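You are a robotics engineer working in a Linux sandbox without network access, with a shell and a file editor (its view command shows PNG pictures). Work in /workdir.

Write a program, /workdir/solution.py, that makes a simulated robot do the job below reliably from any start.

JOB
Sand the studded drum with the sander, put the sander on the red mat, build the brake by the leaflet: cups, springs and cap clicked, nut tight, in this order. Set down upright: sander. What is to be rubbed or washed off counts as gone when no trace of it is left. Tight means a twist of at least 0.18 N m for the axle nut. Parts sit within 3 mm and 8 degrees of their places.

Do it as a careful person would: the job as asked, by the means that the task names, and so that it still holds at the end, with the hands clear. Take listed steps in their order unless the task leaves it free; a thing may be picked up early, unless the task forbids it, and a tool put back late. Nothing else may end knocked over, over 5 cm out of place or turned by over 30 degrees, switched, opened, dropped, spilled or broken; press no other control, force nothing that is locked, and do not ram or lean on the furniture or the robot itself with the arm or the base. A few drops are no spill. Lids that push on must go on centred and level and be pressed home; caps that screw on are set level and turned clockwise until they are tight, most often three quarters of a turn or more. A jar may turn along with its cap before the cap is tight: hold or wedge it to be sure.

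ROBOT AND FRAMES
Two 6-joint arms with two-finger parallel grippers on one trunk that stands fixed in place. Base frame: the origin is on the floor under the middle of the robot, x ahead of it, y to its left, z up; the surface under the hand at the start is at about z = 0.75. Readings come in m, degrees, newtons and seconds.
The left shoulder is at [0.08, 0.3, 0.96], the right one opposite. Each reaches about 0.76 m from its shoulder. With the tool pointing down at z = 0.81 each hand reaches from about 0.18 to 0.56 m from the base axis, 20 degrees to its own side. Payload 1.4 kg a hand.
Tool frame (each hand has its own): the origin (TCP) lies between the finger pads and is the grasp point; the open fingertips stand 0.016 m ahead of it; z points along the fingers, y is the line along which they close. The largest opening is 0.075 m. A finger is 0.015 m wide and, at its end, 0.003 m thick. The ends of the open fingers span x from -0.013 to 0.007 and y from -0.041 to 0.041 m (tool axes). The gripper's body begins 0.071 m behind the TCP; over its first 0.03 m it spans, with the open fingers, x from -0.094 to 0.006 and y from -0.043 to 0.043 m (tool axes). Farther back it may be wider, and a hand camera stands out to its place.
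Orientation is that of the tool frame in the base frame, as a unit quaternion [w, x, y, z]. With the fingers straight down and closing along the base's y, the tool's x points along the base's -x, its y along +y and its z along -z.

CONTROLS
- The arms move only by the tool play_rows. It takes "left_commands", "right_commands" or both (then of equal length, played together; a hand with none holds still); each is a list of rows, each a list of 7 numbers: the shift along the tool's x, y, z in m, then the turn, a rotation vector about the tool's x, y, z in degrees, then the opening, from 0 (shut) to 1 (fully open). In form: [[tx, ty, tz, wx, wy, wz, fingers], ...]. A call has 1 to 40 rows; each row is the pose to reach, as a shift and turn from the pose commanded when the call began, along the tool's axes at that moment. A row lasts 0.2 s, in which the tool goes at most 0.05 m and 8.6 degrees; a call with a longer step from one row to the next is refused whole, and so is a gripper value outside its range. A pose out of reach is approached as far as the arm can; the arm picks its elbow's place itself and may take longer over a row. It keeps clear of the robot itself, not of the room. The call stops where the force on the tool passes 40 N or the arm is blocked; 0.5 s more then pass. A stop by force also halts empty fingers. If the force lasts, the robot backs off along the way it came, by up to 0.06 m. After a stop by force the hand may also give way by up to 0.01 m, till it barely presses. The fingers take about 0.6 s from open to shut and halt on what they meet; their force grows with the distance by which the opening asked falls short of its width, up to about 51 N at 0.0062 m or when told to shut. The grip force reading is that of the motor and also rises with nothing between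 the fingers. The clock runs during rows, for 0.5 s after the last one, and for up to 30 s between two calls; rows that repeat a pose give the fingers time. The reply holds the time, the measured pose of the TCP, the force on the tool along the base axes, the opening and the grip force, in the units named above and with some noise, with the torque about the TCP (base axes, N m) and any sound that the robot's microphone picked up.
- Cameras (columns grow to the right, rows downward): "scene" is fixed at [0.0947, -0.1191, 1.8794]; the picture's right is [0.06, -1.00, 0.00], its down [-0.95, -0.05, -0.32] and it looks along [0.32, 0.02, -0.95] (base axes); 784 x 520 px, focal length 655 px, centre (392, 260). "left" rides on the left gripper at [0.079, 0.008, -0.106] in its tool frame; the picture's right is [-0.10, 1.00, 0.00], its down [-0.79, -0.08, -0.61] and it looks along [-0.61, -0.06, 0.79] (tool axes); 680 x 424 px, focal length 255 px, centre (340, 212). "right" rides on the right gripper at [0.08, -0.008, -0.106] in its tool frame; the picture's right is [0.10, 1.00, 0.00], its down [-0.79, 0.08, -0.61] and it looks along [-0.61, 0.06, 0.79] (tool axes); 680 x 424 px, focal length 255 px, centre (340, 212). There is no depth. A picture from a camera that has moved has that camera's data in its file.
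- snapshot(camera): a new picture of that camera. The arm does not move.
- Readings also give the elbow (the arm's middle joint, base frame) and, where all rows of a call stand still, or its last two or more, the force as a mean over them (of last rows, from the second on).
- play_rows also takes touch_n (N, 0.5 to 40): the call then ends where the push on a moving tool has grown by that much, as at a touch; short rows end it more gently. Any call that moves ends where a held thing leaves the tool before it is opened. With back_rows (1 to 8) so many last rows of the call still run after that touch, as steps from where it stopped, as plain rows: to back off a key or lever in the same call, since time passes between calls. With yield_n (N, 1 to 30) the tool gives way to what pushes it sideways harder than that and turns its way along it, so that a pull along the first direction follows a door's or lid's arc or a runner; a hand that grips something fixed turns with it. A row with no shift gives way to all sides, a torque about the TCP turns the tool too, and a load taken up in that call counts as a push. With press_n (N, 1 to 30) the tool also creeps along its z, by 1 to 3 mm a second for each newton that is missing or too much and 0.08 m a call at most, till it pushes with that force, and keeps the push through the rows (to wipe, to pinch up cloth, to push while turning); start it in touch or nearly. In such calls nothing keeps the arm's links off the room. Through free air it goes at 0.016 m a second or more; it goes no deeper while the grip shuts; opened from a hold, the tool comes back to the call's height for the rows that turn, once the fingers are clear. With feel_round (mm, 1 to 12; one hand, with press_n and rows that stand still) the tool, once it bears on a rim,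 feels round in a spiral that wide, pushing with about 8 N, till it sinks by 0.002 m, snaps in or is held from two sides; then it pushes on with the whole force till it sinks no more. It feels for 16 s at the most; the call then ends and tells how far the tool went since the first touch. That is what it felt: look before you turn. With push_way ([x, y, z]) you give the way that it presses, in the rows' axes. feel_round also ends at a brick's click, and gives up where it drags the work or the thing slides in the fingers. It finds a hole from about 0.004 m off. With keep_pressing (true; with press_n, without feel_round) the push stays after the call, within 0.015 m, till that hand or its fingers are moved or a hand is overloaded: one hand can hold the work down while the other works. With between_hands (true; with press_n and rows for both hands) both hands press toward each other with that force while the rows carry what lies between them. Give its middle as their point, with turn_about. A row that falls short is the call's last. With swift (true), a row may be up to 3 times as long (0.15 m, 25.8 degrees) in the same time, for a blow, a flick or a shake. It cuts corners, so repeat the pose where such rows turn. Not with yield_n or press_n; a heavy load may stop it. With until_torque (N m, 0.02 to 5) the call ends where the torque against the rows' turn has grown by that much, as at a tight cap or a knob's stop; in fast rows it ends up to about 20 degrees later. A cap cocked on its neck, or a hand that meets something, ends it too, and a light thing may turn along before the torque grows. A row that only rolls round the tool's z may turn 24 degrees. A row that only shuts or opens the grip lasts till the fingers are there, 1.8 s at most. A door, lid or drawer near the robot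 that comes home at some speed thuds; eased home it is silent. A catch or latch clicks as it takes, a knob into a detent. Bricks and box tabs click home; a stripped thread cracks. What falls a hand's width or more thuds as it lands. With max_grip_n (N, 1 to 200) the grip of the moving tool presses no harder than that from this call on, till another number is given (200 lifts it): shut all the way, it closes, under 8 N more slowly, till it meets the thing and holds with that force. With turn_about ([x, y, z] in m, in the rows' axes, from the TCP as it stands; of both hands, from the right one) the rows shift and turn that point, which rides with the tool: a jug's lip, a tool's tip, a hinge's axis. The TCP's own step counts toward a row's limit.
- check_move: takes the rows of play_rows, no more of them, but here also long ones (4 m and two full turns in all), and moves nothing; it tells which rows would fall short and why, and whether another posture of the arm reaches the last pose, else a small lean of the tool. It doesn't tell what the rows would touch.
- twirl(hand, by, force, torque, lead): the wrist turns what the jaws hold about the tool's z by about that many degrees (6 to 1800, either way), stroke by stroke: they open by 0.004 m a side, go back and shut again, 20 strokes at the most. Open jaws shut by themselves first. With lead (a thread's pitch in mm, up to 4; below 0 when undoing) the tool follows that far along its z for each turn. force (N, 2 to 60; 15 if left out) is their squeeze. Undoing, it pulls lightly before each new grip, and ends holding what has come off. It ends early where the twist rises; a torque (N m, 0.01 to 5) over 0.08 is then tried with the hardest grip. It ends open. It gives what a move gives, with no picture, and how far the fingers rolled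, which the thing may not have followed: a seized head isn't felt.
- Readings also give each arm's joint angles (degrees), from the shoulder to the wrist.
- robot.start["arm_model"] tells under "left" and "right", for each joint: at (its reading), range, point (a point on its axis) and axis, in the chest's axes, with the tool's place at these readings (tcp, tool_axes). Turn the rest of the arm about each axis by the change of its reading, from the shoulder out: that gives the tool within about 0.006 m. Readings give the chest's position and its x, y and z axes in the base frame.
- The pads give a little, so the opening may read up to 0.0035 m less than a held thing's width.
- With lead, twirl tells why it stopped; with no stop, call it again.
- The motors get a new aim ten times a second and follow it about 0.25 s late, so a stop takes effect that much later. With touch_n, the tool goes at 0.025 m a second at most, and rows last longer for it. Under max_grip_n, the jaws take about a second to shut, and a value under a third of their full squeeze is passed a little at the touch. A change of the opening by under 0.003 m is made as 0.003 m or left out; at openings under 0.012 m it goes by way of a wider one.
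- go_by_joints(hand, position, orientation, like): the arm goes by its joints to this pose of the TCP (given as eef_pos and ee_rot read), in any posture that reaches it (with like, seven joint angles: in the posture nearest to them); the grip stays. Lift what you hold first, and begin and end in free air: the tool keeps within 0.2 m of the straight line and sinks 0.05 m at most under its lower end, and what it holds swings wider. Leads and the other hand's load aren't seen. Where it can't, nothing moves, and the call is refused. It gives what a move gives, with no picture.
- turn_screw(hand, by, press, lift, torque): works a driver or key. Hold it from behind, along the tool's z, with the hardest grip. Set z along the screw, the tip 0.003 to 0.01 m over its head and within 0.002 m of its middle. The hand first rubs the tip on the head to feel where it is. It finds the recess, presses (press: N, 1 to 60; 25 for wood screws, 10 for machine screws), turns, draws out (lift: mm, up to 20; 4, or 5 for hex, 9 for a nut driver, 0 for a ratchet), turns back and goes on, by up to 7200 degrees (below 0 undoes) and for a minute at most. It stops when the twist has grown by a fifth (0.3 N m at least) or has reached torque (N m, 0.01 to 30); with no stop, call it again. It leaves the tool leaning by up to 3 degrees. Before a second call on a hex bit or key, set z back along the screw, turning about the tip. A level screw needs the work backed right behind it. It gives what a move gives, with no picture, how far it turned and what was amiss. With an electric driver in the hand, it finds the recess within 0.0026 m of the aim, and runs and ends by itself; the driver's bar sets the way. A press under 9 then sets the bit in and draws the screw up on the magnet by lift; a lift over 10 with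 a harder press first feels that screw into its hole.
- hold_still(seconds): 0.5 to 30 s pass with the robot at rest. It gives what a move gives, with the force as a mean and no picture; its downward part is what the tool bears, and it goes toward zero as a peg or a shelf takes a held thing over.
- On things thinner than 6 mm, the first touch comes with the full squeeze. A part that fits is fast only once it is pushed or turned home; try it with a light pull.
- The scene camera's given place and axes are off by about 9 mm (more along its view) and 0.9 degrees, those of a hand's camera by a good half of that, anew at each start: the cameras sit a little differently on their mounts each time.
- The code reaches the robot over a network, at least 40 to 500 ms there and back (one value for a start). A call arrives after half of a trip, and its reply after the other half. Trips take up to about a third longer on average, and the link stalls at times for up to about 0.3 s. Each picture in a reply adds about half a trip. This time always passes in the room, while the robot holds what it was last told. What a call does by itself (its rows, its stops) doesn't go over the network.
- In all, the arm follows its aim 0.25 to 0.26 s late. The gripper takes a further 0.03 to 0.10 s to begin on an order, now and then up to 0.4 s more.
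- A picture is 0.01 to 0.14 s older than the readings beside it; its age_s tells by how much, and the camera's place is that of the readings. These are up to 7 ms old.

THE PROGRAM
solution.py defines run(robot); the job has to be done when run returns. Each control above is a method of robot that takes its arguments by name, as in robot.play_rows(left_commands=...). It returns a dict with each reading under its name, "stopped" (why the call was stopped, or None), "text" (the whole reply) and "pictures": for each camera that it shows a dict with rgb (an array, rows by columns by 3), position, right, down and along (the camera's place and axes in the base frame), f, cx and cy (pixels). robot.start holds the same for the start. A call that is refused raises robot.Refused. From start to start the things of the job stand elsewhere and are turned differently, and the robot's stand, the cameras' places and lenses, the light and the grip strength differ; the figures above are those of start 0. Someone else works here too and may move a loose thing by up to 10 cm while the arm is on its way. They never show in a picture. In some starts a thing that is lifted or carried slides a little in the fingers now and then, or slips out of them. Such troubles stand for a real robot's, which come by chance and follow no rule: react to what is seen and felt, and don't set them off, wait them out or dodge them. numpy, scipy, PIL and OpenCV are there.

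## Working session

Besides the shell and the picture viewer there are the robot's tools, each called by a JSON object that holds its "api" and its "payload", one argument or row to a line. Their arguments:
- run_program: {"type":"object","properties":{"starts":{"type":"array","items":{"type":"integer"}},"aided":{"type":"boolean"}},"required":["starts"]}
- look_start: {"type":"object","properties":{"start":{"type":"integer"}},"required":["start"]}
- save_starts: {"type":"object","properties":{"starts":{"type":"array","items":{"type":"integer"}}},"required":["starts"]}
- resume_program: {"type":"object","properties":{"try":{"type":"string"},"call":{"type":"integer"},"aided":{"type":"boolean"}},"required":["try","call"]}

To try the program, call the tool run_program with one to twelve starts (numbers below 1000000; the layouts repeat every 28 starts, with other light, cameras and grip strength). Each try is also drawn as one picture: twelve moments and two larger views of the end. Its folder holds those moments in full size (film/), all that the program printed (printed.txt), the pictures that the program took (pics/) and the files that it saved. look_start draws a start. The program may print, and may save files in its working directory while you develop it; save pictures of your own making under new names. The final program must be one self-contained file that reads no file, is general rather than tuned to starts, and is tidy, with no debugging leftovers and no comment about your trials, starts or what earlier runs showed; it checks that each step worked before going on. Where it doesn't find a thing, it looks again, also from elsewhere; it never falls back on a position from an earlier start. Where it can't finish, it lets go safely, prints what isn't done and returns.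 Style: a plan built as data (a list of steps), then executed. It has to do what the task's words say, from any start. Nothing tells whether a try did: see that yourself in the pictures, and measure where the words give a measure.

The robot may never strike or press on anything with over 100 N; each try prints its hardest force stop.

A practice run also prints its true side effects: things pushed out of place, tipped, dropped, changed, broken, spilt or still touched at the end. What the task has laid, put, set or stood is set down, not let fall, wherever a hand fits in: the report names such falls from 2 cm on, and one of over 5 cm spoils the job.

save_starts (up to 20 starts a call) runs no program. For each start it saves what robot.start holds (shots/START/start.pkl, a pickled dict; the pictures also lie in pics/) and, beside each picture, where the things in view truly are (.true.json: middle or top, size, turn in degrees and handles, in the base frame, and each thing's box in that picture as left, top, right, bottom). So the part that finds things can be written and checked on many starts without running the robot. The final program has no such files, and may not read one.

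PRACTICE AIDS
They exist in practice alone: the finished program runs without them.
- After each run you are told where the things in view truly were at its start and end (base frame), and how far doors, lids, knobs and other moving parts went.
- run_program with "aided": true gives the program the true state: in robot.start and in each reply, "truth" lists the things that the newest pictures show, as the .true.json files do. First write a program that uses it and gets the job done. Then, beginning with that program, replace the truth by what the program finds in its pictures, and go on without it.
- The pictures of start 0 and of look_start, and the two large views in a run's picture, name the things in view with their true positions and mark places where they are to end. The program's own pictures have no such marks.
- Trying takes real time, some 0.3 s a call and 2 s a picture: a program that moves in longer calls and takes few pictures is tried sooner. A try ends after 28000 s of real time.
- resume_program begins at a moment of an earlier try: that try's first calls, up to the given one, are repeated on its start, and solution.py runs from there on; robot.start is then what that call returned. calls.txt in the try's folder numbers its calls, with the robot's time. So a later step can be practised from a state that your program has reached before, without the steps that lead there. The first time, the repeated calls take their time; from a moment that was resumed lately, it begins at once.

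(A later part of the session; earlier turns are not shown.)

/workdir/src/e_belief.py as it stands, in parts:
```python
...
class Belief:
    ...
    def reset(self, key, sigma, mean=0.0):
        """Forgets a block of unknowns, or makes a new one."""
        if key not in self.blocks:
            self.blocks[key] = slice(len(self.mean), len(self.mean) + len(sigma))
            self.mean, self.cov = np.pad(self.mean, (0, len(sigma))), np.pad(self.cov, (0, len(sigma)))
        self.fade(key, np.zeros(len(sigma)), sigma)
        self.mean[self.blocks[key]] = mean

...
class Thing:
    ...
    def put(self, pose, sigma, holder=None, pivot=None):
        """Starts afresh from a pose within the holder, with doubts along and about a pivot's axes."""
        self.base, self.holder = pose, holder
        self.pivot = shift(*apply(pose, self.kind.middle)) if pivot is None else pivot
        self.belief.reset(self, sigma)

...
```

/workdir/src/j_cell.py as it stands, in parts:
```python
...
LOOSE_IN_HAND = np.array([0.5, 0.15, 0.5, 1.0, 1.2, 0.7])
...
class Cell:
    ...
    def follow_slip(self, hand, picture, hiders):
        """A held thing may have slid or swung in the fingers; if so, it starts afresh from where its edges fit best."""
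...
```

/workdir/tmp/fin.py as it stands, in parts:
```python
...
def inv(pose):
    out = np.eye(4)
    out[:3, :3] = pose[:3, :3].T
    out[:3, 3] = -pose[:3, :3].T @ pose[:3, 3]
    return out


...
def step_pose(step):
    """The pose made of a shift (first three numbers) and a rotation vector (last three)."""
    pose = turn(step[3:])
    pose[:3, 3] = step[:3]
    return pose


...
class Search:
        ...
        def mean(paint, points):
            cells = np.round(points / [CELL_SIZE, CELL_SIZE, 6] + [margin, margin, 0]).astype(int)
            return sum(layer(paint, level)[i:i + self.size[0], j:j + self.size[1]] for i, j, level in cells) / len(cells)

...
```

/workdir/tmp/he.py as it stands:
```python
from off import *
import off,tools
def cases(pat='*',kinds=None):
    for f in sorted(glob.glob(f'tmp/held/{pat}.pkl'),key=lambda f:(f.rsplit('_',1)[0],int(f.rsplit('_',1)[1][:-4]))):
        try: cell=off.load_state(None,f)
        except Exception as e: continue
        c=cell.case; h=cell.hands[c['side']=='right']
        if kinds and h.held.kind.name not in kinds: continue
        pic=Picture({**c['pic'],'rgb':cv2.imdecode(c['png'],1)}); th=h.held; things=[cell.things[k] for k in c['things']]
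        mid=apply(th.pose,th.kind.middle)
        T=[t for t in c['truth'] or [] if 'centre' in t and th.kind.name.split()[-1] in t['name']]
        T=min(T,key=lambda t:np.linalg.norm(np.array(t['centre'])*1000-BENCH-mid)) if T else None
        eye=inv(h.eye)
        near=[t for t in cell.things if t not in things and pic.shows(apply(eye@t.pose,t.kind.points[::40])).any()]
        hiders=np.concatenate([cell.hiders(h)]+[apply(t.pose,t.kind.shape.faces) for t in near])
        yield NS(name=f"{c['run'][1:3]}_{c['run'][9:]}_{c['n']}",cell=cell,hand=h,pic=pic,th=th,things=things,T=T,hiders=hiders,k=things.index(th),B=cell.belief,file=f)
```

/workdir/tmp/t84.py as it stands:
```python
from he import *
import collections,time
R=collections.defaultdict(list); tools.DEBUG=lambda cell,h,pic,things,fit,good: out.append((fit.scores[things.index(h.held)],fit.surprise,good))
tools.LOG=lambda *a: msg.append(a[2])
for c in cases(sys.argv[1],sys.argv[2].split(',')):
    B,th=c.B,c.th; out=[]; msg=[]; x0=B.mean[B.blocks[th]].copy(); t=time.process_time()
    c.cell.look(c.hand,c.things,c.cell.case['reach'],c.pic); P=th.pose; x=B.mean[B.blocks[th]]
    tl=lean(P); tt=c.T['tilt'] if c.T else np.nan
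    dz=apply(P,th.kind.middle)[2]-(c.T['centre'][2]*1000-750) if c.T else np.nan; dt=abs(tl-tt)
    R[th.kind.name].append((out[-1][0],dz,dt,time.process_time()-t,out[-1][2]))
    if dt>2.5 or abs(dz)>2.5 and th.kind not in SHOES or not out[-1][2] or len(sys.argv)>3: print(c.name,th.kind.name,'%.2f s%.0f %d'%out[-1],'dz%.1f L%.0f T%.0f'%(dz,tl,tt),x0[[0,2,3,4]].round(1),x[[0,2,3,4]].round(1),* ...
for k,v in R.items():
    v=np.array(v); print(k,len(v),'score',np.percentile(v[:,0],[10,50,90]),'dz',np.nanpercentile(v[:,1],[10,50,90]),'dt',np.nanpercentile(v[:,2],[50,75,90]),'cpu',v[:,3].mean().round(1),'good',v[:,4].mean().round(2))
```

```bash
cd /workdir && cat src/g_hand.py src/i_kinds.py
```

```text
# ---------------------------------------------------------------------------------------------
# A hand: where it truly is, and how its soft, sticky joints are brought to a pose.
# ---------------------------------------------------------------------------------------------

FULL_OPENING = 75.0
JOINT_RANGE = np.array([[-140, -80, 24, -84, 8, -114], [80, 112, 170, 84, 172, 114]])
USUAL_TORQUES = np.array([0, 9, 5, 0.7, 0, 0])
PLAY = 0.18
ERROR_SIGMA = np.array([[1.0, 0.8, 0.8, 2.2, 1.8, 2.2],       # of the joints' zeros
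                        [0.0, 0.03, 0.04, 0.15, 0.15, 0.2],   # of their bend under 1 N m
                        [0.04, 0.03, 0.02, 0.02, 0.04, 0.04]])  # of their backlash
ERROR_MEAN = np.array([[0.0] * 6, [0.0, 0.045, 0.03, 0.6, 0.7, 0.3], [0.16, 0.04, 0.0, 0.0, 0.07, 0.06]])
WOBBLE = np.array([0.05, 0.04, 0.05, 0.12, 0.12, 0.12])
REACH_ERROR = (-3.0, 2.5)   # mean and spread

# z; x of the edge on the camera's side and of the far edge; y of the inner and the outer face
FINGER_SECTIONS = [(-49, 6.3, -67.1, 3.1, 23.4), (-39, 6.3, -56.2, 2.6, 19.3), (-27, 6.3, -44.4, 2.0, 14.3),
                   (-15, 6.3, -33.5, 1.5, 9.0), (-3, 6.2, -23.1, 0.95, 6.0), (7, 6.2, -14.6, 0.5, 4.5),
                   (14, 6.2, -8.6, 0.2, 3.2), (16, 5.5, -6.2, 0.3, 2.9), (17, 4.2, -4.1, 0.6, 2.3)]
FINGERS = {s: loft([[(x, s * y, z) for x, y in [(far, inner), (near, inner), (near, outer), (far, outer)][::s]]
                    for z, near, far, inner, outer in FINGER_SECTIONS], BLACK, ends=(0, 1)) for s in (1, -1)}
PALM = (prism(box(-95, 8, -66, 66), -84, -49, BLACK) + prism(box(-85, -10, -34, 34), -250, -84, BLACK)).faces
STALK = (prism(box(0, 70, -10, 10), -126, -102, BLACK) + prism(box(62, 104, -32, 32), -134, -92, BLACK)).faces
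BEAM = prism(ring(48, 6), -0.15, 1.15, BLACK).faces


def read_pose(reply, side):
    pose = shift(*np.array(reply[f"{side}_eef_pos"]) * 1000 - BENCH)
    pose[:3, :3] = Rotation.from_quat(np.roll(reply[f"{side}_ee_rot"], -1)).as_matrix()
    return pose


class Gripper:
    """Where a hand, its fingers and its camera truly are, given the readings."""

    def __init__(self, belief, side, start):
        self.belief, self.side = belief, side
        self.mount = inv(read_pose(start, side)) @ Picture(start["pictures"][side]).told
        self.joints, self.slack = np.delete(start[f"{side}_joint angles"], 2), np.zeros(6)
        self.opening = FULL_OPENING
        self.weight, self.bears = 0.0, np.zeros(3)   # of the load, and where on the tool it hangs
        self.push = np.zeros(3)                      # the force that the tool is to put on what it touches
        self.forget()
        self.read(start)

    def forget(self):
        """Begins with what holds for any such arm. Pictures do not tell how far out things are, all together; its reach does."""
        belief, side, joints = self.belief, self.side, self.joints
        belief.reset((side, "errors"), ERROR_SIGMA.ravel(), ERROR_MEAN.ravel())
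        belief.reset((side, "wobble"), WOBBLE)
        belief.reset((side, "foot"), [4.0, 3.0, 2.0, 0.3, 0.5, 0.0])
        belief.reset((side, "mount"), [3.2, 3.2, 5.5, 0.3, 0.3, 0.3])
        belief.reset((side, "jaws"), [0.2])
        usual = tool_pose([*shoulder(side)[:2] + [480, 0], 80], 0, 35)
        self.joints = inverse(side, usual)
        self.terms = self.error_terms(self.joints, np.zeros(6))
        pose, motion = self.frame(belief.mean)
        belief.tell((adjoint(shift(*-pose[:3, 3])) @ motion)[0], usual[0, 3] - pose[0, 3] + REACH_ERROR[0], REACH_ERROR[1])
        self.joints, self.terms, self.measured = joints, self.error_terms(joints, self.slack), False

    def read(self, reply, way=()):
        """Takes in a reply; way: joint angles that the arm has passed since the last one."""
        joints = inverse(self.side, read_pose(reply, self.side))
        told = np.delete(reply[f"{self.side}_joint angles"], 2)
        if not np.abs(joints - told).max() < 0.5:
            joints = told
        steps = np.diff([self.joints, *way, joints], axis=0)
        for step in steps:
            self.slack = np.clip(self.slack + step / PLAY, -1, 1)
        kept = np.exp(-np.abs(steps).sum(0) / 12)
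        self.belief.fade((self.side, "wobble"), kept, WOBBLE * np.sqrt(1 - kept ** 2))
        opening = reply[f"{self.side}_opening"] * 1000
        if opening != self.opening:
            self.belief.reset((self.side, "jaws"), [0.1 if opening > FULL_OPENING - 0.5 else 0.4 if opening else 3.0])
        self.joints, self.opening = joints, opening
        self.force = np.array(reply[f"{self.side}_ft_force"])
        self.torque = np.array(reply[f"{self.side}_wrist_torque"])
        self.terms = self.error_terms(joints, self.slack)

    def burden(self, joints):
        """The torques on the joints from the load and from the push."""
        point = apply(forward(self.side, joints), self.bears)
        return joint_torques(self.side, joints, -self.weight * UP - self.push, point)

    def error_terms(self, joints, slack):
        torques = weight_torques(self.side, joints) + self.burden(joints) - USUAL_TORQUES
        return np.hstack([np.eye(6), np.diag(torques), -np.diag(slack)])

    def error(self, x):
        blocks = self.belief.blocks
        return self.terms @ x[blocks[self.side, "errors"]] + x[blocks[self.side, "wobble"]]

    def frame(self, x):
        links = link_poses(self.side, self.joints + self.error(x))
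        motion, turns = np.zeros((6, len(x))), screws(self.side, links)
        motion[:, self.belief.blocks[self.side, "errors"]] = turns @ self.terms
        motion[:, self.belief.blocks[self.side, "wobble"]] = turns
        motion[:, self.belief.blocks[self.side, "foot"]] = adjoint(shift(*shoulder(self.side)))
        return self.foot(x) @ links[-1], motion

    def foot(self, x):
        place = shift(*shoulder(self.side))
        return place @ step_pose(x[self.belief.blocks[self.side, "foot"]]) @ inv(place)

    def camera(self, x):
        return self.belief.stepped(x, (self.side, "mount"), self.mount, self.mount, self.frame)

    def finger(self, sign, x):
        (pose, motion), block = self.frame(x), self.belief.blocks[self.side, "jaws"]
        motion[:3, block] = sign * pose[:3, 1:2] / 2
        return pose @ shift(y=sign * (self.opening + x[block][0]) / 2), motion

    @property
    def pose(self):
        return self.frame(self.belief.mean)[0]

    @property
    def eye(self):
        return self.camera(self.belief.mean)[0]

    @property
    def body(self):
        return apply(self.pose, PALM)

    @property
    def fingers(self):
        return np.concatenate([apply(sight.frame(self.belief.mean)[0], sight.shape.faces) for sight in self.sights])

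    @property
    def solid(self):
        """All of the hand and the arm that may hide things from another camera."""
        joints = [link[:3, 3] for link in link_poses(self.side, self.joints)[1:5]]
        arm = [apply(along(*pair), BEAM * [1, 1, np.linalg.norm(pair[1] - pair[0])]) for pair in itertools.pairwise(joints)]
        return np.concatenate([self.body, apply(self.pose, STALK), self.fingers, *arm])

    @property
    def sights(self):
        return [Sight(shape, functools.partial(self.finger, sign)) for sign, shape in FINGERS.items()]


ROWS_PER_CALL, ROW_SHIFT, ROW_TURN = 40, 42.0, 7.5
FRICTION = np.array([0.3, 0.9, 0.6, 0.55, 0.5, 0.45])           # how far each joint trails its aim
STIFFNESS = np.array([1.4, 1.4, 1.4, 0.175, 0.175, 0.175])       # N m for each degree that it trails


class Failed(Exception):
    """A step did not work."""


class Lost(Failed):
    """A thing is not where it was thought to be."""

    def __init__(self, thing, words="is not where it should be"):
        super().__init__(f"the {thing.kind.name} {words}")
        self.thing = thing


class Hopeless(Failed):
    """It is of no use to try the step again."""


class NoWay(Failed):
    """A hand has not moved, as there is no free way."""


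def between(first, second, share):
    """The pose that is a share of the way from one pose to another."""
    return first @ step_pose(share * pose_step(inv(first) @ second))


def row_count(first, second, pace):
    step = pose_step(inv(first) @ second)
    return max(np.linalg.norm(step[:3]) / min(pace, ROW_SHIFT), np.linalg.norm(step[3:]) / ROW_TURN)


class Hand(Gripper):
    stays = False   # where it is, while the other one moves

    def __init__(self, robot, belief, side):
        super().__init__(belief, side, robot.start)
        self.robot, self.aim, self.jaws, self.synced = robot, self.joints.copy(), FULL_OPENING, False
        self.ahead, self.bias = np.zeros(6), np.zeros(6)
        self.held, self.grasp, self.parked, self.clicks = None, None, False, 0
        self.shunned = []   # poses at which something has not worked

    def joints_for(self, pose, short=7.0):
        """The readings at which the tool is truly at a pose, or falls a little short of it."""
        joints = inverse(self.side, inv(self.foot(self.belief.mean)) @ pose, short)
        if np.isnan(joints).any():
            raise Failed(f"the {self.side} arm is too short")
        errors = self.belief.mean[self.belief.blocks[self.side, "errors"]]
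        return joints - self.error(self.belief.mean) - (self.error_terms(joints, self.slack) - self.terms) @ errors

    def play(self, aims, jaws=None, **options):
        """Sends joint aims as rows, and tells why the robot stopped, if it did."""
        self.jaws = self.jaws if jaws is None else float(np.clip(jaws, 0, FULL_OPENING))
        rows, stride = [], 3.0 if options.get("swift") else 1.05
        for ends in itertools.pairwise([self.aim, *np.clip(aims, JOINT_RANGE[0] - 4, JOINT_RANGE[1] + 3)]):
            for count in itertools.count(2):
                way = np.linspace(*ends, count)
                if all(row_count(*step, ROW_SHIFT) < stride for step in itertools.pairwise(forward(self.side, way))):
                    break
            rows += list(way[1:])
        for first in range(0, len(rows), ROWS_PER_CALL):
            batch = np.array(rows[first:first + ROWS_PER_CALL])
            origin = inv(forward(self.side, self.aim))
            commands = [[*pose_step(origin @ forward(self.side, aim)) / [1e3, 1e3, 1e3, 1, 1, 1], self.jaws / FULL_OPENING]
                        for aim in batch]
            reply = self.call(self.robot.play_rows, **{f"{self.side}_commands": np.array(commands).tolist()}, **options)
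            way = list(itertools.accumulate(batch, lambda q, aim: np.clip(q, aim - FRICTION, aim + FRICTION),
                                            initial=self.joints))
            self.read(reply, way if not reply["stopped"] and np.abs(batch - self.aim).max() > 4 else ())
            self.aim = batch[-1]
            trouble = reply["stopped"] or next((reply[key] for key in reply if "out of reach" in key), None)
            if trouble:
                self.aim, self.synced = self.joints.copy(), False
            self.check_hold()
            if trouble:
                return trouble
        return None

    def call(self, control, **arguments):
        try:
            self.reply = control(**arguments)
        except self.robot.Refused as refusal:
            raise Failed(f"the {self.side} arm refused a move: {refusal}") from None
        self.clicks += "snap" in str(self.reply.get("heard"))
        return self.reply

    def check_hold(self):
        if self.held and (self.opening < max(self.grasp.width - 7, self.grasp.width / 3) or "left the tool" in str(self.reply["stopped"])):
            thing, self.held = self.held, None
            raise Lost(thing)

    def jump(self, aim):
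        """Gives the robot a joint aim outright, and tells why it stopped, if it did."""
        pose = forward(self.side, aim)
        quaternion = np.roll(Rotation.from_matrix(pose[:3, :3]).as_quat(), 1)
        try:
            self.read(self.call(self.robot.go_by_joints, hand=self.side, position=((pose[:3, 3] + BENCH) / 1000).tolist(),
                                orientation=quaternion.tolist(), like=np.insert(aim, 2, 0).tolist()))
        except Failed:
            return self.read(self.call(self.robot.hold_still, seconds=0.5)) if self.stays else self.play([aim])
        self.synced = not self.reply["stopped"]
        self.aim = aim if self.synced else self.joints.copy()
        self.check_hold()
        return self.reply["stopped"]

    def relax(self):
        """Stops pushing, and stays where it is."""
        self.push = np.zeros(3)
        self.follow([self.joints])

    def sync(self):
        """In free air: the robot's own aim is unknown after a stop."""
        if not self.synced:
            self.jump(self.aim)

    @property
    def friction(self):
        """The shoulder sticks the more, the more it bears."""
        return FRICTION + 0.06 * (weight_torques(self.side, self.joints)[1] - 8.5) * np.eye(6)[1]

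    def lead(self, way):
        """Aims that draw the joints along a way: each runs ahead by its friction and by its burden."""
        aims, friction = [], self.friction
        for last, joints in zip([self.joints, *way], way):
            self.ahead = np.clip(self.ahead + 6 * (joints - last), -friction, friction)
            aims.append(joints + self.ahead + self.bias - self.burden(joints) / STIFFNESS)
        return aims

    def follow(self, way, jaws=None, **options):
        return self.play(self.lead(way), jaws, **options)

    def line(self, goal, pace=ROW_SHIFT, start=None):
        """The joint readings along a straight line to a pose."""
        start = self.pose if start is None else start
        count = max(1, int(np.ceil(row_count(start, goal, pace))))
        return [self.joints_for(between(start, goal, k / count)) for k in range(1, count + 1)]

    def go(self, goal, pace=ROW_SHIFT, jaws=None, **options):
        return self.follow(self.line(goal, pace), jaws, **options)

    def settle(self, goal, point=(0, 0, 0), tolerance=(1.0, 1.0), tries=6):
        """Brings a point of the tool to where a pose has it, within tolerances sideways and in height."""
        bias = self.bias
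        for attempt in range(tries + 1):
            miss = apply(goal, point) - apply(self.pose, point)
            off = max(np.hypot(*miss[:2]) / tolerance[0], abs(miss[2]) / tolerance[1])
            if off < 1 or attempt == tries:
                self.bias = self.bias if off < 2.5 else bias   # else it was not friction that held it up
                return off
            self.play([self.nudge(self.joints_for(goal))])

    def nudge(self, target):
        """The aim that works the joints, which have stuck short of a target, on towards it."""
        error, friction = target - self.joints, self.friction
        self.ahead = np.clip(np.where(error * self.ahead < 0, 0.4 * self.ahead, self.ahead) + 3 * error, -friction, friction)
        self.bias = np.clip(self.bias + np.where(np.abs(self.ahead) == friction, 0.3 * error.clip(-1, 1), 0), -1.2, 1.2)
        return target + self.ahead + self.bias - self.burden(target) / STIFFNESS

    @property
    def points(self):
        """Points all over the hand and the forearm."""
        elbow, wrist, swing = (link[:3, 3] for link in link_poses(self.side, self.joints)[2:5])
        centres = np.r_[apply(self.pose, HAND_BALLS[:, :3]), np.linspace(elbow, wrist, 8), [swing]]
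        radii = np.r_[HAND_BALLS[:, 3], [ARM_RADIUS] * 9]
        skin = centres[:, None] + radii[:, None, None] * ALL_ROUND
        return np.r_[skin.reshape(-1, 3), apply(self.pose, finger_points(self.opening))]

    def snapshot(self):
        return Picture(self.robot.snapshot(camera=self.side)["pictures"][self.side])


def tool_pose(position, yaw, pitch, roll=0.0):
    """The fingers point down, then are raised by pitch towards the heading yaw."""
    return shift(*position) @ rz(yaw) @ ry(180 - pitch) @ rz(roll)


# ---------------------------------------------------------------------------------------------
# Kinds of things, and the ways to take hold of them.
# ---------------------------------------------------------------------------------------------


@dataclass(eq=False)
class Grasp:
    pose: np.ndarray    # of the tool, in the thing's frame
    width: float
    cost: float = 0.0
    last: float = 0.0   # the further cost of fitting the thing with this grasp
    above: float = 0.0  # how far above its seat the thing has to be let go
    roll: float = 0.0   # how far the jaws roll the thing about its x as they shut


@functools.cache
def pinch(floor, pitch, depth=11.0):
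    """The tool at a pitch, gripping the z axis `depth` ahead of the TCP, with the fingertips down to floor."""
    pose = ry(180 - pitch) @ shift(z=-depth)
    return shift(z=floor - apply(pose, FINGER_CORNERS)[:, 2].min()) @ pose


def touch(height, pitch, opening=0.0):
    """The tool at a pitch, with the lower edge of its fingertips at a height on the z axis."""
    return Grasp(shift(z=height) @ ry(180 - pitch) @ shift(*-TIP_EDGE), opening, (pitch / 30) ** 2)


TIP_EDGE = np.array([4.6, 0.0, 16.7])
PITCHES = (0, 10, 20, 28, 35, 42, 48, 54, 61, 66)
ALL_PITCHES = (-42, -30, -15, *PITCHES)   # what lies close to the robot is taken with the fingers pointing back


def upright_grasps(width, floor, depth=11.0, cost=0.0, **costs):
    return [Grasp(pinch(floor, pitch, depth), width, cost + (pitch < 0), **costs) for pitch in ALL_PITCHES]


def spins(count):
    return rz(np.arange(count) * 360 / count)


# Paints: the mix of the logarithms of red, green and blue that is about 1 higher on a thing than on the bench.
PAINTS = {"olive": (-10.8, 24.7, -14.8), "white": (0.5, 0.6, 0.9), "grey": (-3.0, 0, 3.0), "shiny": (-0.9, 0.5, 1.9), "black": (-1.7, -0.3, 1.1),
          "dark": (-0.9, -0.4, 0.1), "red": (1.9, -3.8, 1.9), "yellow": (-2.2, 4.4, -2.2), "brass": (-5.5, 11, -5.5),
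          "tan": (2.5, 1.5, 0), "rust": (3.0, 0, -2.0), "copper": (4.5, -14, 9.5)}


@dataclass(eq=False)
class Kind:
    name: str
    shape: Shape
    paint: str
    turns: np.ndarray   # under which it looks the same
    grasps: list = ()
    spare: float = 12.0  # how much wider than itself the jaws come down on it
    weight: float = 0.0
    touches: list = ()   # of the fingertips, to press it home
    tugs: list = ()      # pinches that are good only to draw it along
    lies: list = (np.eye(4),)   # the poses in which it rests
    faint: int = 1              # how hard it is to tell by its paint
    nearby: list = (np.eye(4),)   # the steps from a place that its paint shows, at which its edges are tried
    waist: float = np.inf       # beyond this, along its x, it is dark

    def points(self):
        size = np.ptp(self.shape.faces)
        return cloud(self.shape.faces, 1.6 if size < 150 else 2.2 if size < 300 else 8)

    def middle(self):
        return (self.points.min(0) + self.points.max(0)) / 2


def shoe_grasps(face):
    """Across the rim and lining; face: -1 for the shoe that lies turned over."""
    return [Grasp(rz(face * angle) @ shift(y=-69.8 * face) @ rz(way) @ pinch(3.6, pitch), 6.0, abs(angle) / 80 + (pitch < 0))
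            for angle in (-26, -13, 13, 26) for way in (0, 180) for pitch in ALL_PITCHES[:-2]]


def spring_grasps():
    """The coil has six flats; a grip on two of them cannot roll."""
    rolls = {30: 0.0, 90: 0.0, 150: 0.0, 120: 1.5, 50: 1.0, 72: 1.0, 108: 1.0, 15: 1.5, 0: 1.5}
    return [Grasp(shift(x) @ rx(roll) @ pinch(floor, pitch, 13), 9.6, abs(x) / 60 + (3 + floor) / 3 + rolls[abs(roll)],
                  0.0 if abs(roll) == 30 else np.inf)
            for roll in {sign * roll for roll in rolls for sign in (1, -1)}
            for x, floor in ((0, -3), (0, -1.5), (-12, -3), (-12, -1.5), (-20, -3), (-20, -1.5), (-25, -3), (0, 0))
            for pitch in PITCHES[1:-2]]


SPRING_TUGS = [Grasp(shift(x) @ rx(roll) @ rz(skew) @ pinch(-4, pitch, 14), width + abs(skew) * slope, abs(skew) / 60 + abs(x) / 30)
               for x, width, slope in ((0, 22, 0.5), (-14, 22, 0.5), (-32, 20, 0.3), (-39, 20, 0.15))
               for roll in (72, -72, 120, -120, 180) for skew in range(-50, 51, 10) for pitch in (20, 35, 42, 46, 50)]
SPRING_TUGS += [Grasp(shift(-33) @ rx(roll) @ rz(skew) @ shift(14) @ pinch(-4.3, pitch, 14), 0, 1.5 + abs(abs(skew) - 90) / 60)   # raking its wire
                for roll in (72, -72, 120, -120, 180) for skew in (*range(60, 121, 10), *range(-120, -59, 10)) for pitch in (35, 42, 46, 50)]
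CYLINDER_TUGS = [Grasp(shift(-15, 0, BARREL_HEIGHT) @ rx(tilt) @ rz(skew) @ ry(180 - pitch) @ shift(z=-13), 16 + abs(skew) / 4,
                       abs(tilt) / 60 + abs(skew) / 30)
                 for tilt in range(-60, 61, 10) for skew in (0, -10, 10, -20, 20) for pitch in range(6, 87, 8)]


PLATE = Kind("plate", PLATE_SHAPE, "olive", spins(1))
LEAFLET = Kind("leaflet", LEAFLET_SHAPE, "white", spins(1), nearby=[shift(x, y) for x in (-25, 0, 25, 50) for y in (-25, 0, 25)])
RACK = Kind("rack", RACK_SHAPE, "tan", spins(2))
STAND = Kind("stand", STAND_SHAPE, "tan", spins(2))
MAT = Kind("red mat", MAT_SHAPE, "red", spins(2))
SANDER = Kind("sander", SANDER_SHAPE, "yellow", spins(2),
              [Grasp(rz(90) @ pinch(18, pitch, 6), 57.0, last=abs(pitch - 30) / 15) for pitch in PITCHES]
              + upright_grasps(28, 18, 6, last=2.5))
CYLINDER = Kind("wheel cylinder", CYLINDER_SHAPE, "copper", spins(2),
                [Grasp(shift(x, 0, BARREL_HEIGHT) @ rx(tilt) @ pinch(-4 if tilt else -7, pitch, 9), 21.7,
                       abs(tilt) / 60 + abs(x) / 6 + (pitch < 0), (abs(tilt) > 15) / 2 if abs(tilt) < 30 and not x else np.inf,
                       roll=tilt * abs(tilt) / 62)
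                 for x in (0, -12) for tilt in (0, -12, 12, -22, 22, -35, 35) for pitch in ALL_PITCHES], tugs=CYLINDER_TUGS, waist=13.2, faint=2)
RIGHT_SHOE = Kind("right shoe", SHOE_SHAPE, "black", spins(1), shoe_grasps(1), lies=[shift(z=14)])
LEFT_SHOE = Kind("left shoe", SHOE_SHAPE.placed(rx(180)), "black", spins(1), shoe_grasps(-1), lies=[shift(z=14)])
SHOES = (RIGHT_SHOE, LEFT_SHOE)
CUP = Kind("cup", CUP_SHAPE, "brass", spins(24),
           [grasp for floor in (2.5, 5) for grasp in upright_grasps(17, floor, cost=floor / 10)]
           + upright_grasps(17, 8, 13, cost=1.0, last=2.0, above=5.5),
           touches=[touch(12, pitch) for pitch in PITCHES[1:]])
SPRING = Kind("spring", SPRING_SHAPE, "red", spins(2), spring_grasps(), 7.0, lies=[shift(z=5.2) @ rx(72), shift(z=16.2)], tugs=SPRING_TUGS,
              touches=[replace(straddle, pose=rx(roll) @ rz(skew) @ straddle.pose, cost=straddle.cost + abs(skew) / 30 + abs(roll) / 15)
                       for skew in (0, -15, 15, -30, 30) for roll in (0, -8, 8) for pitch in PITCHES[1:]
                       for straddle in [touch(3.5, pitch, 6.0 / np.cos(np.radians(skew)))]])
BEARING = Kind("bearing", BEARING_SHAPE, "grey", spins(24), upright_grasps(42, 2.5) + upright_grasps(42, 7, 13, cost=0.5, above=7.0),
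               touches=[touch(12, pitch, 29) for pitch in PITCHES])
SPACER = Kind("spacer", SPACER_SHAPE, "dark", spins(24), upright_grasps(26.7, 20, 6))
DRUM = Kind("drum", DRUM_SHAPE, "grey rust", spins(4), 
            [Grasp(rz(skew) @ grasp.pose, grasp.width, abs(skew) / 30) for skew in (0, -12, 12) for grasp in upright_grasps(HUB_WIDTH, 73, 5)],
            faint=2, nearby=rz(np.arange(0, 90, 18)))
WASHER = Kind("washer", WASHER_SHAPE, "grey shiny", spins(24), 
              upright_grasps(32, -1.5, 13, above=4.0) + upright_grasps(32, 0, 13, cost=0.5, above=2.5)
              + upright_grasps(32, -1.5, 13, cost=1.0, above=7.0), 8.0,
              lies=[np.eye(4), shift(z=12)])
NUT = Kind("nut", NUT_SHAPE, "brass", spins(6), upright_grasps(21.8, 2.5))
CAP = Kind("cap", CAP_SHAPE, "grey shiny", spins(24), upright_grasps(49.7, 10, 8), touches=[touch(30, pitch) for pitch in PITCHES[1:]],
           tugs=[Grasp(shift(x) @ pinch(floor, pitch, 14), 50, abs(x) / 8) for x in (0, -4, -8) for floor in (12, 16, 19) for pitch in range(50, 61, 2)])



def tipped(kind, roll, width, floor, turns=1):
    """The kind of a thing that has fallen over about its x; it is taken along that axis."""
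    shape = kind.shape.placed(rx(roll))
    grasps = [replace(grasp, pose=rz(way) @ grasp.pose) for way in (90, -90) for grasp in upright_grasps(width, floor)]
    points = shape.faces.reshape(-1, 3)
    shape = shape.placed(shift(0, -(points[:, 1].min() + points[:, 1].max()) / 2, -points[:, 2].min()))
    return Kind(kind.name, shape, kind.paint, spins(turns), grasps, waist=kind.waist, faint=kind.faint)


TIPPED = (tipped(CUP, 90, 17, 2.5, 2), tipped(NUT, 90, 25, 4, 2), tipped(SPACER, 90, 26.7, 6, 2), tipped(CYLINDER, 94.5, 37.9, 4),
          tipped(SANDER, 93, 60, 8), tipped(SANDER, 180, 60, 10, 2))
```

```bash
cd /workdir && tmp/e <<'EOF'
sub('j_cell','''        if best.scores[0] > unmoved.scores[0] + 0.04:
            belief.reset(thing, 2 * LOOSE_IN_HAND, best.mean[block])''','''        if best.scores[0] > unmoved.scores[0] + 0.07:
            belief.reset(thing, 2 * LOOSE_IN_HAND, best.mean[block])''')
sub('j_cell','''        if hand.held in things:
            self.follow_slip(''','''        if hand.held in things:
            spreads = spreads[things == [hand.held]:]
            self.follow_slip(''')
sub('l_moves','''    thing.put(step_pose(off * [1, 0, 1, 0, 1, 0]) @ inv(grasp.pose) @ rolled, [1.5, 0.6, 1.5, 3.0, 3.0, 1.5], hand, pivot)''','''    tilt = 1.7 if len(thing.kind.turns) >= 6 else 3.0
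    thing.put(step_pose(off * [1, 0, 1, 0, 1, 0]) @ inv(grasp.pose) @ rolled, [1.5, 0.6, 1.5, tilt, tilt, 1.5], hand, pivot)''')
EOF
tmp/b 17 2>&1 | tail -20; time OMP_NUM_THREADS=1 python tmp/t84.py '*' 'bearing,cap,washer,nut,spacer,cup,wheel cylinder,right shoe,spring,sander' 2>&1 | tail -70
```

```text
!! ATTR belief sum 391
69_56_285 cup 0.70 s6 1 dz-2.5 L1 T2 [-0.9  0.7 -0.4  2.7] [-1.1 -1.4 -0.1  2.9] 0.73 0.73
69_56_380 spring 0.79 s2 1 dz-0.1 L86 T89 [0. 0. 0. 0.] [  0.9   0.  -13.9  -0.1] 0.69 0.77
69_56_384 spring 0.79 s2 1 dz-0.6 L64 T67 [  0.6   0.5 -10.1   0.3] [  0.5   0.2 -13.8  -0.3]
69_57_207 wheel cylinder 0.64 s5 1 dz-0.3 L1 T4 [-1.5  0.8 -1.7 -4.2] [-2.6  0.3 -2.  -3.5] 0.65 0.70
69_57_235 wheel cylinder 0.67 s2 1 dz0.7 L1 T6 [-1.8  1.5 -1.2 -5.3] [-2.6  1.6 -1.3 -6.6] 0.67 0.71
69_57_260 wheel cylinder 0.67 s3 1 dz0.7 L0 T6 [-1.8  1.8 -0.9 -6.2] [-2.5  1.2 -0.7 -6.2] 0.67 0.69
69_57_651 spring 0.77 s2 1 dz-0.9 L75 T91 [0. 0. 0. 0.] [0.8 1.1 3.9 1.8]
69_57_655 spring 0.81 s1 1 dz-0.0 L63 T75 [0.8 1.1 5.  1.8] [0.7 1.1 7.6 1.7]
69_59_192 wheel cylinder 0.68 s2 1 dz2.3 L20 T16 [0. 0. 0. 0.] [ 0.3  1.5 -0.5 -2.3] 0.68 0.68
69_62_157 wheel cylinder 0.72 s2 1 dz2.7 L3 T1 [0. 0. 0. 0.] [-1.2  1.3 -0.2  1.9] 0.72 0.72
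69_62_319 spring 0.77 s2 1 dz-0.6 L75 T92 [0. 0. 0. 0.] [0.6 0.3 3.1 2.1]
69_62_323 spring 0.63 s2 1 dz4.2 L141 T76 [ 0.9 -0.3  3.8  1.4] [ 1.  -0.5  0.9  1. ] 4.852752685546875
69_62_523 bearing 0.71 s3 1 dz0.1 L2 T5 [-0.4  0.1 -1.5  5.2] [-1.   0.2  0.   3.4] 0.71 0.72
69_64_153 wheel cylinder 0.72 s3 1 dz3.3 L19 T18 [0. 0. 0. 0.] [ 3.2  0.5  0.6 -0.8] 0.72 0.72
69_64_344 spring 0.66 s2 1 dz2.2 L69 T54 [0. 0. 0. 0.] [-0.2 -0.9  4.1 -1.1] 0.66 0.67
69_64_348 spring 0.68 s2 1 dz1.2 L56 T46 [-0.7 -0.8  5.8 -1.4] [-1.2 -0.8 10.  -1.9] 0.68 0.70
69_64_535 spacer 0.76 s2 1 dz3.0 L0 T1 [0. 0. 0. 0.] [-1.1  2.4  0.3 -0.4]
69_65_151 wheel cylinder 0.73 s4 1 dz3.3 L12 T9 [0. 0. 0. 0.] [ 2.  -0.7 -6.7  0.7] 0.73 0.75
69_65_175 wheel cylinder 0.69 s3 1 dz-2.4 L2 T8 [-0.  -2.3  1.4  8.9] [ 0.  -2.4  0.3  9.8] 0.69 0.75
69_65_237 wheel cylinder 0.71 s4 1 dz-1.4 L1 T5 [-0.2 -1.2 -0.2  4.2] [-0.1 -0.8 -0.7  3.3] 0.71 0.74
69_65_255 wheel cylinder 0.72 s6 1 dz-0.8 L0 T4 [-0.4 -1.3 -0.6  4.5] [-0.8 -0.7 -0.1  4. ] 0.72 0.74
69_65_408 spring 0.75 s2 1 dz0.4 L79 T90 [0. 0. 0. 0.] [ 0.9  0.8 -5.4  0.8] 0.75 0.78
69_65_412 spring 0.78 s2 1 dz0.9 L63 T68 [ 0.9  0.4 -9.1  0. ] [  0.9   0.2 -12.2  -0.1]
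69_65_815 bearing 0.71 s4 1 dz-0.1 L3 T6 [-0.2  1.6 -0.2  6.6] [-1.4  1.8 -0.   3.4] 0.71 0.72
69_65_820 bearing 0.70 s3 1 dz-0.3 L1 T5 [-0.3  1.4  0.6  6. ] [-1.6  2.  -0.1  4.9] 0.69 0.71
69_67_256 cup 0.69 s1 1 dz-1.3 L3 T0 [0. 0. 0. 0.] [ 0.3 -0.5 -0.3 -2.1] 0.69 0.71
69_67_380 spring 0.49 s1 1 dz15.3 L62 T61 [ 0.1 -0.   1.4  1.3] [-0.6  7.4  0.   0.9] 0.43 0.50
69_72_183 wheel cylinder 0.67 s2 1 dz2.6 L4 T1 [0. 0. 0. 0.] [-1.3 -0.   0.1  2. ] 0.67 0.71
69_74_523 spring 0.70 s2 1 dz2.8 L3 T12 [0. 0. 0. 0.] [ 0.5  0.7 -3.1 -3. ] 0.70 0.76
69_74_527 spring 0.74 s1 1 dz2.1 L1 T9 [ 0.5  0.5 -3.7 -3.2] [ 0.2  0.5 -4.7 -3.5] 0.74 0.74
69_74_546 spring 0.80 s2 1 dz2.7 L1 T1 [0. 0. 0. 0.] [ 0.1 -0.8 -0.7 -0.8]
69_76_150 wheel cylinder 0.73 s2 1 dz3.1 L2 T1 [0. 0. 0. 0.] [-0.1  1.1  0.   0.3] 0.73 0.73
69_76_402 spring 0.71 s2 1 dz-0.1 L75 T93 [0. 0. 0. 0.] [ 0.   0.2 -2.4 -0.4] 0.71 0.71
69_76_406 spring 0.75 s2 1 dz-0.1 L65 T71 [ 0.6 -0.1 -9.3 -0.9] [  1.   -0.2 -13.6  -0.4]
69_76_865 bearing 0.73 s2 1 dz0.0 L0 T3 [-0.8  0.4  0.   3.9] [-1.7  0.5  0.   3.2] 0.73 0.73
69_76_869 bearing 0.69 s4 1 dz-0.7 L4 T8 [-1.7  0.6 -0.   8.2] [-2.6  0.6 -0.   4.5] 0.69 0.71
69_76_873 bearing 0.69 s2 1 dz0.1 L0 T3 [-1.8  0.6  0.1  4.7] [-1.6  0.6  0.   4.2] 0.69 0.70
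69_79_352 spring 0.72 s2 1 dz2.2 L69 T55 [0. 0. 0. 0.] [-0.5 -1.5 -2.5  0. ] 0.72 0.73
69_79_357 spring 0.74 s1 1 dz1.2 L58 T48 [-0.6 -1.8 -5.4 -0.6] [-0.2 -1.8 -6.8 -0. ] 0.74 0.80
wheel cylinder 57 score [0.65 0.71 0.77] dz [-0.85  0.48  2.17] dt [1.13 1.86 3.36] cpu 0.4 good 1.0
right shoe 34 score [0.66 0.7  0.73] dz [-0.33  0.73  1.76] dt [0.33 0.54 0.68] cpu 0.6 good 1.0
cup 44 score [0.71 0.77 0.81] dz [-0.78  0.45  1.75] dt [0.72 1.31 1.82] cpu 0.3 good 1.0
spring 42 score [0.7  0.78 0.81] dz [-0.25  0.75  2.31] dt [ 0.75  9.39 15.61] cpu 0.3 good 1.0
bearing 59 score [0.71 0.79 0.8 ] dz [-0.86 -0.08  0.96] dt [0.59 1.08 2.6 ] cpu 0.3 good 1.0
spacer 27 score [0.75 0.8  0.83] dz [0.02 0.33 1.97] dt [0.44 0.61 0.92] cpu 0.2 good 1.0
washer 17 score [0.68 0.71 0.77] dz [-0.76 -0.1   0.75] dt [0.62 0.72 1.56] cpu 0.5 good 1.0
nut 15 score [0.7  0.75 0.78] dz [-1.12 -0.19  0.65] dt [0.57 0.72 1.04] cpu 0.2 good 1.0
cap 17 score [0.61 0.65 0.74] dz [0.17 0.63 0.92] dt [0.44 0.52 0.64] cpu 0.5 good 1.0
real	1m56.138s
user	1m55.586s
sys	0m0.265s
```

```bash
cd /workdir && tmp/lg 069_62 310 345 "" 200; cat tmp/lg; cat tmp/harness.py; cat tmp/run17.py
```

```text
[310] look l spring:0.76/154 f0.75 s2.0 
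[317] took spring left off [-0 1.2 -2.2 -0 0.1 -0 ] opening 9.4 [-1.4 0.5 5.3]
[319] look l spring:0.73/84 f0.82 s2.0 
[319] route spring 3.4 22 l1@[498 278 38]:0.0 l1@[353 147 17]:0.3 r89@[353 147 17]:0.2 r89@[530 117 66]:0.7
[320] moved l 15 0.1 0.7
[321] look l bearing:0.81/171 f0.79 s1.5 
[322] moved l 2 0.2 0.8
[323] roll 84 4.9 3.5 T[351,151,41]/31/76
[323] look l spring:0.53/93 f0.78 s2.2 
[328] down [5.9 -12 24.9] [-5.2 3.3 31.8]
[333] roll 66 3.4 -1.3 T[378,111,7]/34/120
[333] look l spring:0.58/86 f0.57 s3.9 
[333] route spring 6.1 379 r760@[359 129 17]:1.8 r760@[352 147 17]:0.8 r89@[352 147 17]:0.2 r89@[530 117 66]:1.1
[334] moved l 30 1.6 6.7
[336] moved r 41 0.4 2.4
[337] roll -174 1.4 1.0 T[378,111,7]/34/120
[337] look r spring:0.24/149 f0.68 s7.1 BAD
[337] look r spring:0.29/122 f0.68 s6.2 BAD
[337] FAILED click the far spring in the spring is not where it should be fit:2979 insert:2941 fetch:1763 take:1711 grip:1682 close_on:1663 look:1658
[340] moved r 16 0.4 2.3
[341] look r plate:0.66/419 f0.74 s1.9 
[342] moved r 34 0.4 2.2
[343] moved l 24 0.9 4.4
[344] look l plate:0.65/399 f0.72 s1.3 
[345] moved l 23 1.8 6.9
#!/bin/bash
# tmp/lg run_start from to [grep] [width]
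cd /workdir; awk -v a=$2 -v b=$3 '{match($0,/^\[[0-9]+\]/); n=substr($0,2,RLENGTH-2)+0} n>=a && n<=b' runs/${1%_*}_start${1#*_}/log.txt | grep -v '   T' | grep -E "${4:-.}" | sed -E 's/\.0,/,/g; s/\.0\]/]/g; s/  */ /g; s/\[ /[/g; s/\. / /g; s/, /,/g; s/wheel //g' | cut -c1-${5:-150}
from types import SimpleNamespace as NS
import pickle as _pk, time as _time, traceback as _tb
np.set_printoptions(precision=2,suppress=True,linewidth=200)
class Rec:
    """logs all calls"""
    def __init__(s,robot):
        s._r=robot; s.start=robot.start; s.Refused=robot.Refused; s.f=open('calls.pkl','wb'); s.n=0; s.truth=robot.start.get('truth'); s.note('start',{},robot.start)
    def note(s,name,kw,r=None):
        if isinstance(r,dict) and r.get('pictures'):
            r=dict(r); r['pictures']={k:{**{a:b for a,b in v.items() if a!='rgb'},'png':cv2.imencode('.png',v['rgb'])[1]} for k,v in r['pictures'].items()}
        _pk.dump((name,kw,r),s.f); s.f.flush()
    def __getattr__(s,name):
        fn=getattr(s._r,name)
        def call(**kw):
            s.n+=1
            try: r=fn(**kw)
            except s.Refused as e: s.note(name,kw,str(e)); raise
            s.note(name,kw,r)
            if r.get('truth'): s.truth=r['truth']
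            if r.get('heard'): LOG('HEARD',r['heard'])
            return r
        return call
TRUTH=True
_DBG=dict(n=0,robot=None,pics=True)
def LOG(*a):
    print(f"[{_DBG['robot'].n}]",*[f'{x:.1f}' if isinstance(x,float) else x.round(1) if isinstance(x,np.ndarray) else x for x in a],file=_DBG['log'],flush=True)
def DEBUG(cell,hand,pic,things,fit,good):
    n=_DBG['robot'].n
    LOG('look',hand.side[0],*[f'{t.kind.name}:{s:.2f}/{c}' for t,s,c in zip(things,fit.scores,fit.counts)],f'f{min(fit.scores[-2:]):.2f} s{fit.surprise:.1f}','' if good else 'BAD')
    eye=inv(hand.camera(fit.mean)[0]); items=[(s.shape,eye@s.frame(fit.mean)[0]) for s in [t.sight for t in things]+hand.sights]
    faces=np.concatenate([apply(p,s.faces) for s,p in items]); px=[]
    for s,p in items[:len(things)]:
        P=apply(p,s.points[s.edges(inv(p)[:3,3])]); P=P[P[:,2]>10]; px.append(pic.project(P[~hidden(P,faces,2.5)]))
    if TRUTH: LOG('   T',*[(t['name'][:6],(np.array(t['centre'])*1000-BENCH).astype(int).tolist(),t['yaw'],t['tilt']) for t in _DBG['robot'].truth or [] if 'centre' in t and any(th.kind.name.split()[-1] in t['name'] and np.linalg.norm(np.array(t['centre'])*1000-BENCH-apply(th.pose,th.kind.middle))<30 for th in things if th.kind is not PLATE)])
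    _DBG['robot'].note('overlay',dict(n=n,px=px,good=good,side=hand.side,names=[t.kind.name for t in things]))
def WHERE(): return ' '.join(f'{f.name}:{f.lineno}' for f in _tb.extract_tb(__import__('sys').exc_info()[2])[2:])
def TT(th):
    if not TRUTH: return ''
    c=apply(th.pose,th.kind.middle); L=[(np.linalg.norm(np.array(t['centre'])*1000-BENCH-c),t) for t in _DBG['robot'].truth or [] if 'centre' in t and th.kind.name.split()[-1] in t['name']]
    if not L: return ''
    t=min(L,key=lambda a:a[0])[1]; return f"T{(np.array(t['centre'])*1000-BENCH).round().astype(int).tolist()}/{t['yaw']:.0f}/{t['tilt']}"
def start_dev(robot):
    robot=Rec(robot); _DBG['robot']=robot; _DBG['log']=open('log.txt','w'); return robot
def truth_pose(t):
    key='centre' if 'centre' in t else 'top'; p=np.array(t[key])*1000-BENCH; n=t['name']; T=shift(p[0],p[1],0)@rz(t['yaw'])
    if n=='relined shoe':
        T=shift(z=14)@T@rx(t['tilt'])@rz(90)@shift(.8,39,0)
        return (LEFT_SHOE,T@rx(180)) if t['tilt']>90 else (RIGHT_SHOE,T)
    if n=='return spring': return SPRING,(shift(z=16.2)@T if t['tilt']<30 else shift(z=5.3)@T@shift(y=-3.8)@rx(72))
    K={'hold-down cup':CUP,'wheel bearing':BEARING,'spacer tube':SPACER,'axle washer':WASHER,'axle nut':NUT,'dust cap':CAP,'sander':SANDER,'studded drum':DRUM,'wheel cylinder':CYLINDER,'red mat':MAT}.get(n)
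    return K,(shift(z=12)@T if K is WASHER else T)
def save_state(cell,name):
    r=cell.robot
    for h in cell.hands+[cell.watcher]: h.robot=None
    cell.robot=None
    class P(_pk.Pickler):
        def persistent_id(s,o):
            if isinstance(o,Seat): return ('S',next(k for k,s in enumerate(PLAN) if s.seat is o))
            if isinstance(o,Grasp):
                for k,v in list(globals().items()):
                    if isinstance(v,Kind) and k.isupper():
                        for i,g in enumerate(v.grasps):
                            if g is o: return ('G',k,i)
            if isinstance(o,Kind): return ('K',next(k for k,v in globals().items() if v is o and k.isupper()))
            if isinstance(o,type) and o.__name__ in globals() and globals()[o.__name__] is o and o.__module__==Kind.__module__: return ('K',o.__name__)
    with open(f'state_{r.n+_DBG["n"]}.pkl','wb') as f: P(f).dump(cell)
    cell.robot=r
    for h in cell.hands+[cell.watcher]: h.robot=r
    LOG('saved',name,r.n+_DBG['n'])
def load_state(robot,path):
    class U(_pk.Unpickler):
        def persistent_load(s,p): return PLAN[p[1]].seat if p[0]=='S' else globals()[p[1]].grasps[p[2]] if p[0]=='G' else globals()[p[1]]
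    cell=U(open(path,'rb')).load(); cell.robot=robot
    if not hasattr(cell,'lost'): cell.lost=set()
    for h in cell.hands: h.shunned=getattr(h,"shunned",[]); h.measured=True
    if not hasattr(cell,'watcher'): cell.watcher=Watcher(NS(start=_pk.load(open('/workdir/shots/'+path.split('_start')[1].split('/')[0]+'/start.pkl','rb'))),cell.belief)
    for h in cell.hands+[cell.watcher]: h.robot=robot
    return cell
def first(cell,K): return next(t for t in cell.things if t.kind is K and t.holder is None)
def check_found(cell,T):
    o=[]
    for th in cell.things:
        c=[(np.linalg.norm(apply(th.pose,K.middle)-apply(q,K.middle)),min(np.linalg.norm(pose_step(inv(th.pose@u)@q)[3:]) for u in K.turns)) for K,q in map(truth_pose,T) if K is th.kind]
        if c: d,a=min(c); o.append(f'{d:.0f}' if d<12 and a<15 else f'{th.kind.name}!{d:.0f}/{a:.0f}')
    W=truth_pose(next(t for t in T if t['name']=='axle washer'))[1]@rz(90)@shift(180,35,-12)
    LOG('CHECK',pose_step(inv(W)@cell.plate.pose)[[0,1,5]],*o)
def run(robot):
    import glob
    robot=start_dev(robot); T=list(robot.truth or []); V0=View.__init__
    def wrapped(f):
        def g(s): p=f(s); T.extend(robot.truth or []); return p
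        return g
    Hand.snapshot=wrapped(Hand.snapshot); Watcher.snapshot=wrapped(Watcher.snapshot)
    def vi(s,p,eye,hiders,doubt=.5): V0(s,p,eye,hiders,doubt); robot.note('view',dict(eye=eye,hiders=hiders.astype(np.float32),doubt=doubt))
    View.__init__=vi
    if robot.start['clock']>0:
        def gap(c):
            r=max((h.reply for h in c.hands),key=lambda r:r['clock']); return sum(np.abs(np.subtract(r[k],robot.start[k])).sum() for k in ('left_eef_pos','right_eef_pos'))+abs(r['clock']-robot.start['clock'])/300
        cell,n=min(((load_state(robot,glob.glob(f'/workdir/runs/{a}*/state_{n}.pkl')[0]),n) for a,n in RESUME),key=lambda c:gap(c[0])); _DBG['n']=n; LOG('resumed',n,f'{gap(cell):.3f}')
    else: cell=Cell(robot); cell.step=0
    try:
        for k in range(cell.step,UPTO+1):
            LOG('STEP',k,PLAN[k].words,'t',cell.hands[0].reply['clock'] if hasattr(cell.hands[0],'reply') else 0,'cpu',_time.process_time())
            carry_out(cell,PLAN[k]); cell.step=k+1; save_state(cell,f'before {k+1}')
            if k==0 and T: check_found(cell,T)
        cell.park_all(); LOG('END ok')
    except Failed as e: LOG('END failed',k,e)
    except Exception: LOG('END crash',_tb.format_exc()[-900:])
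```

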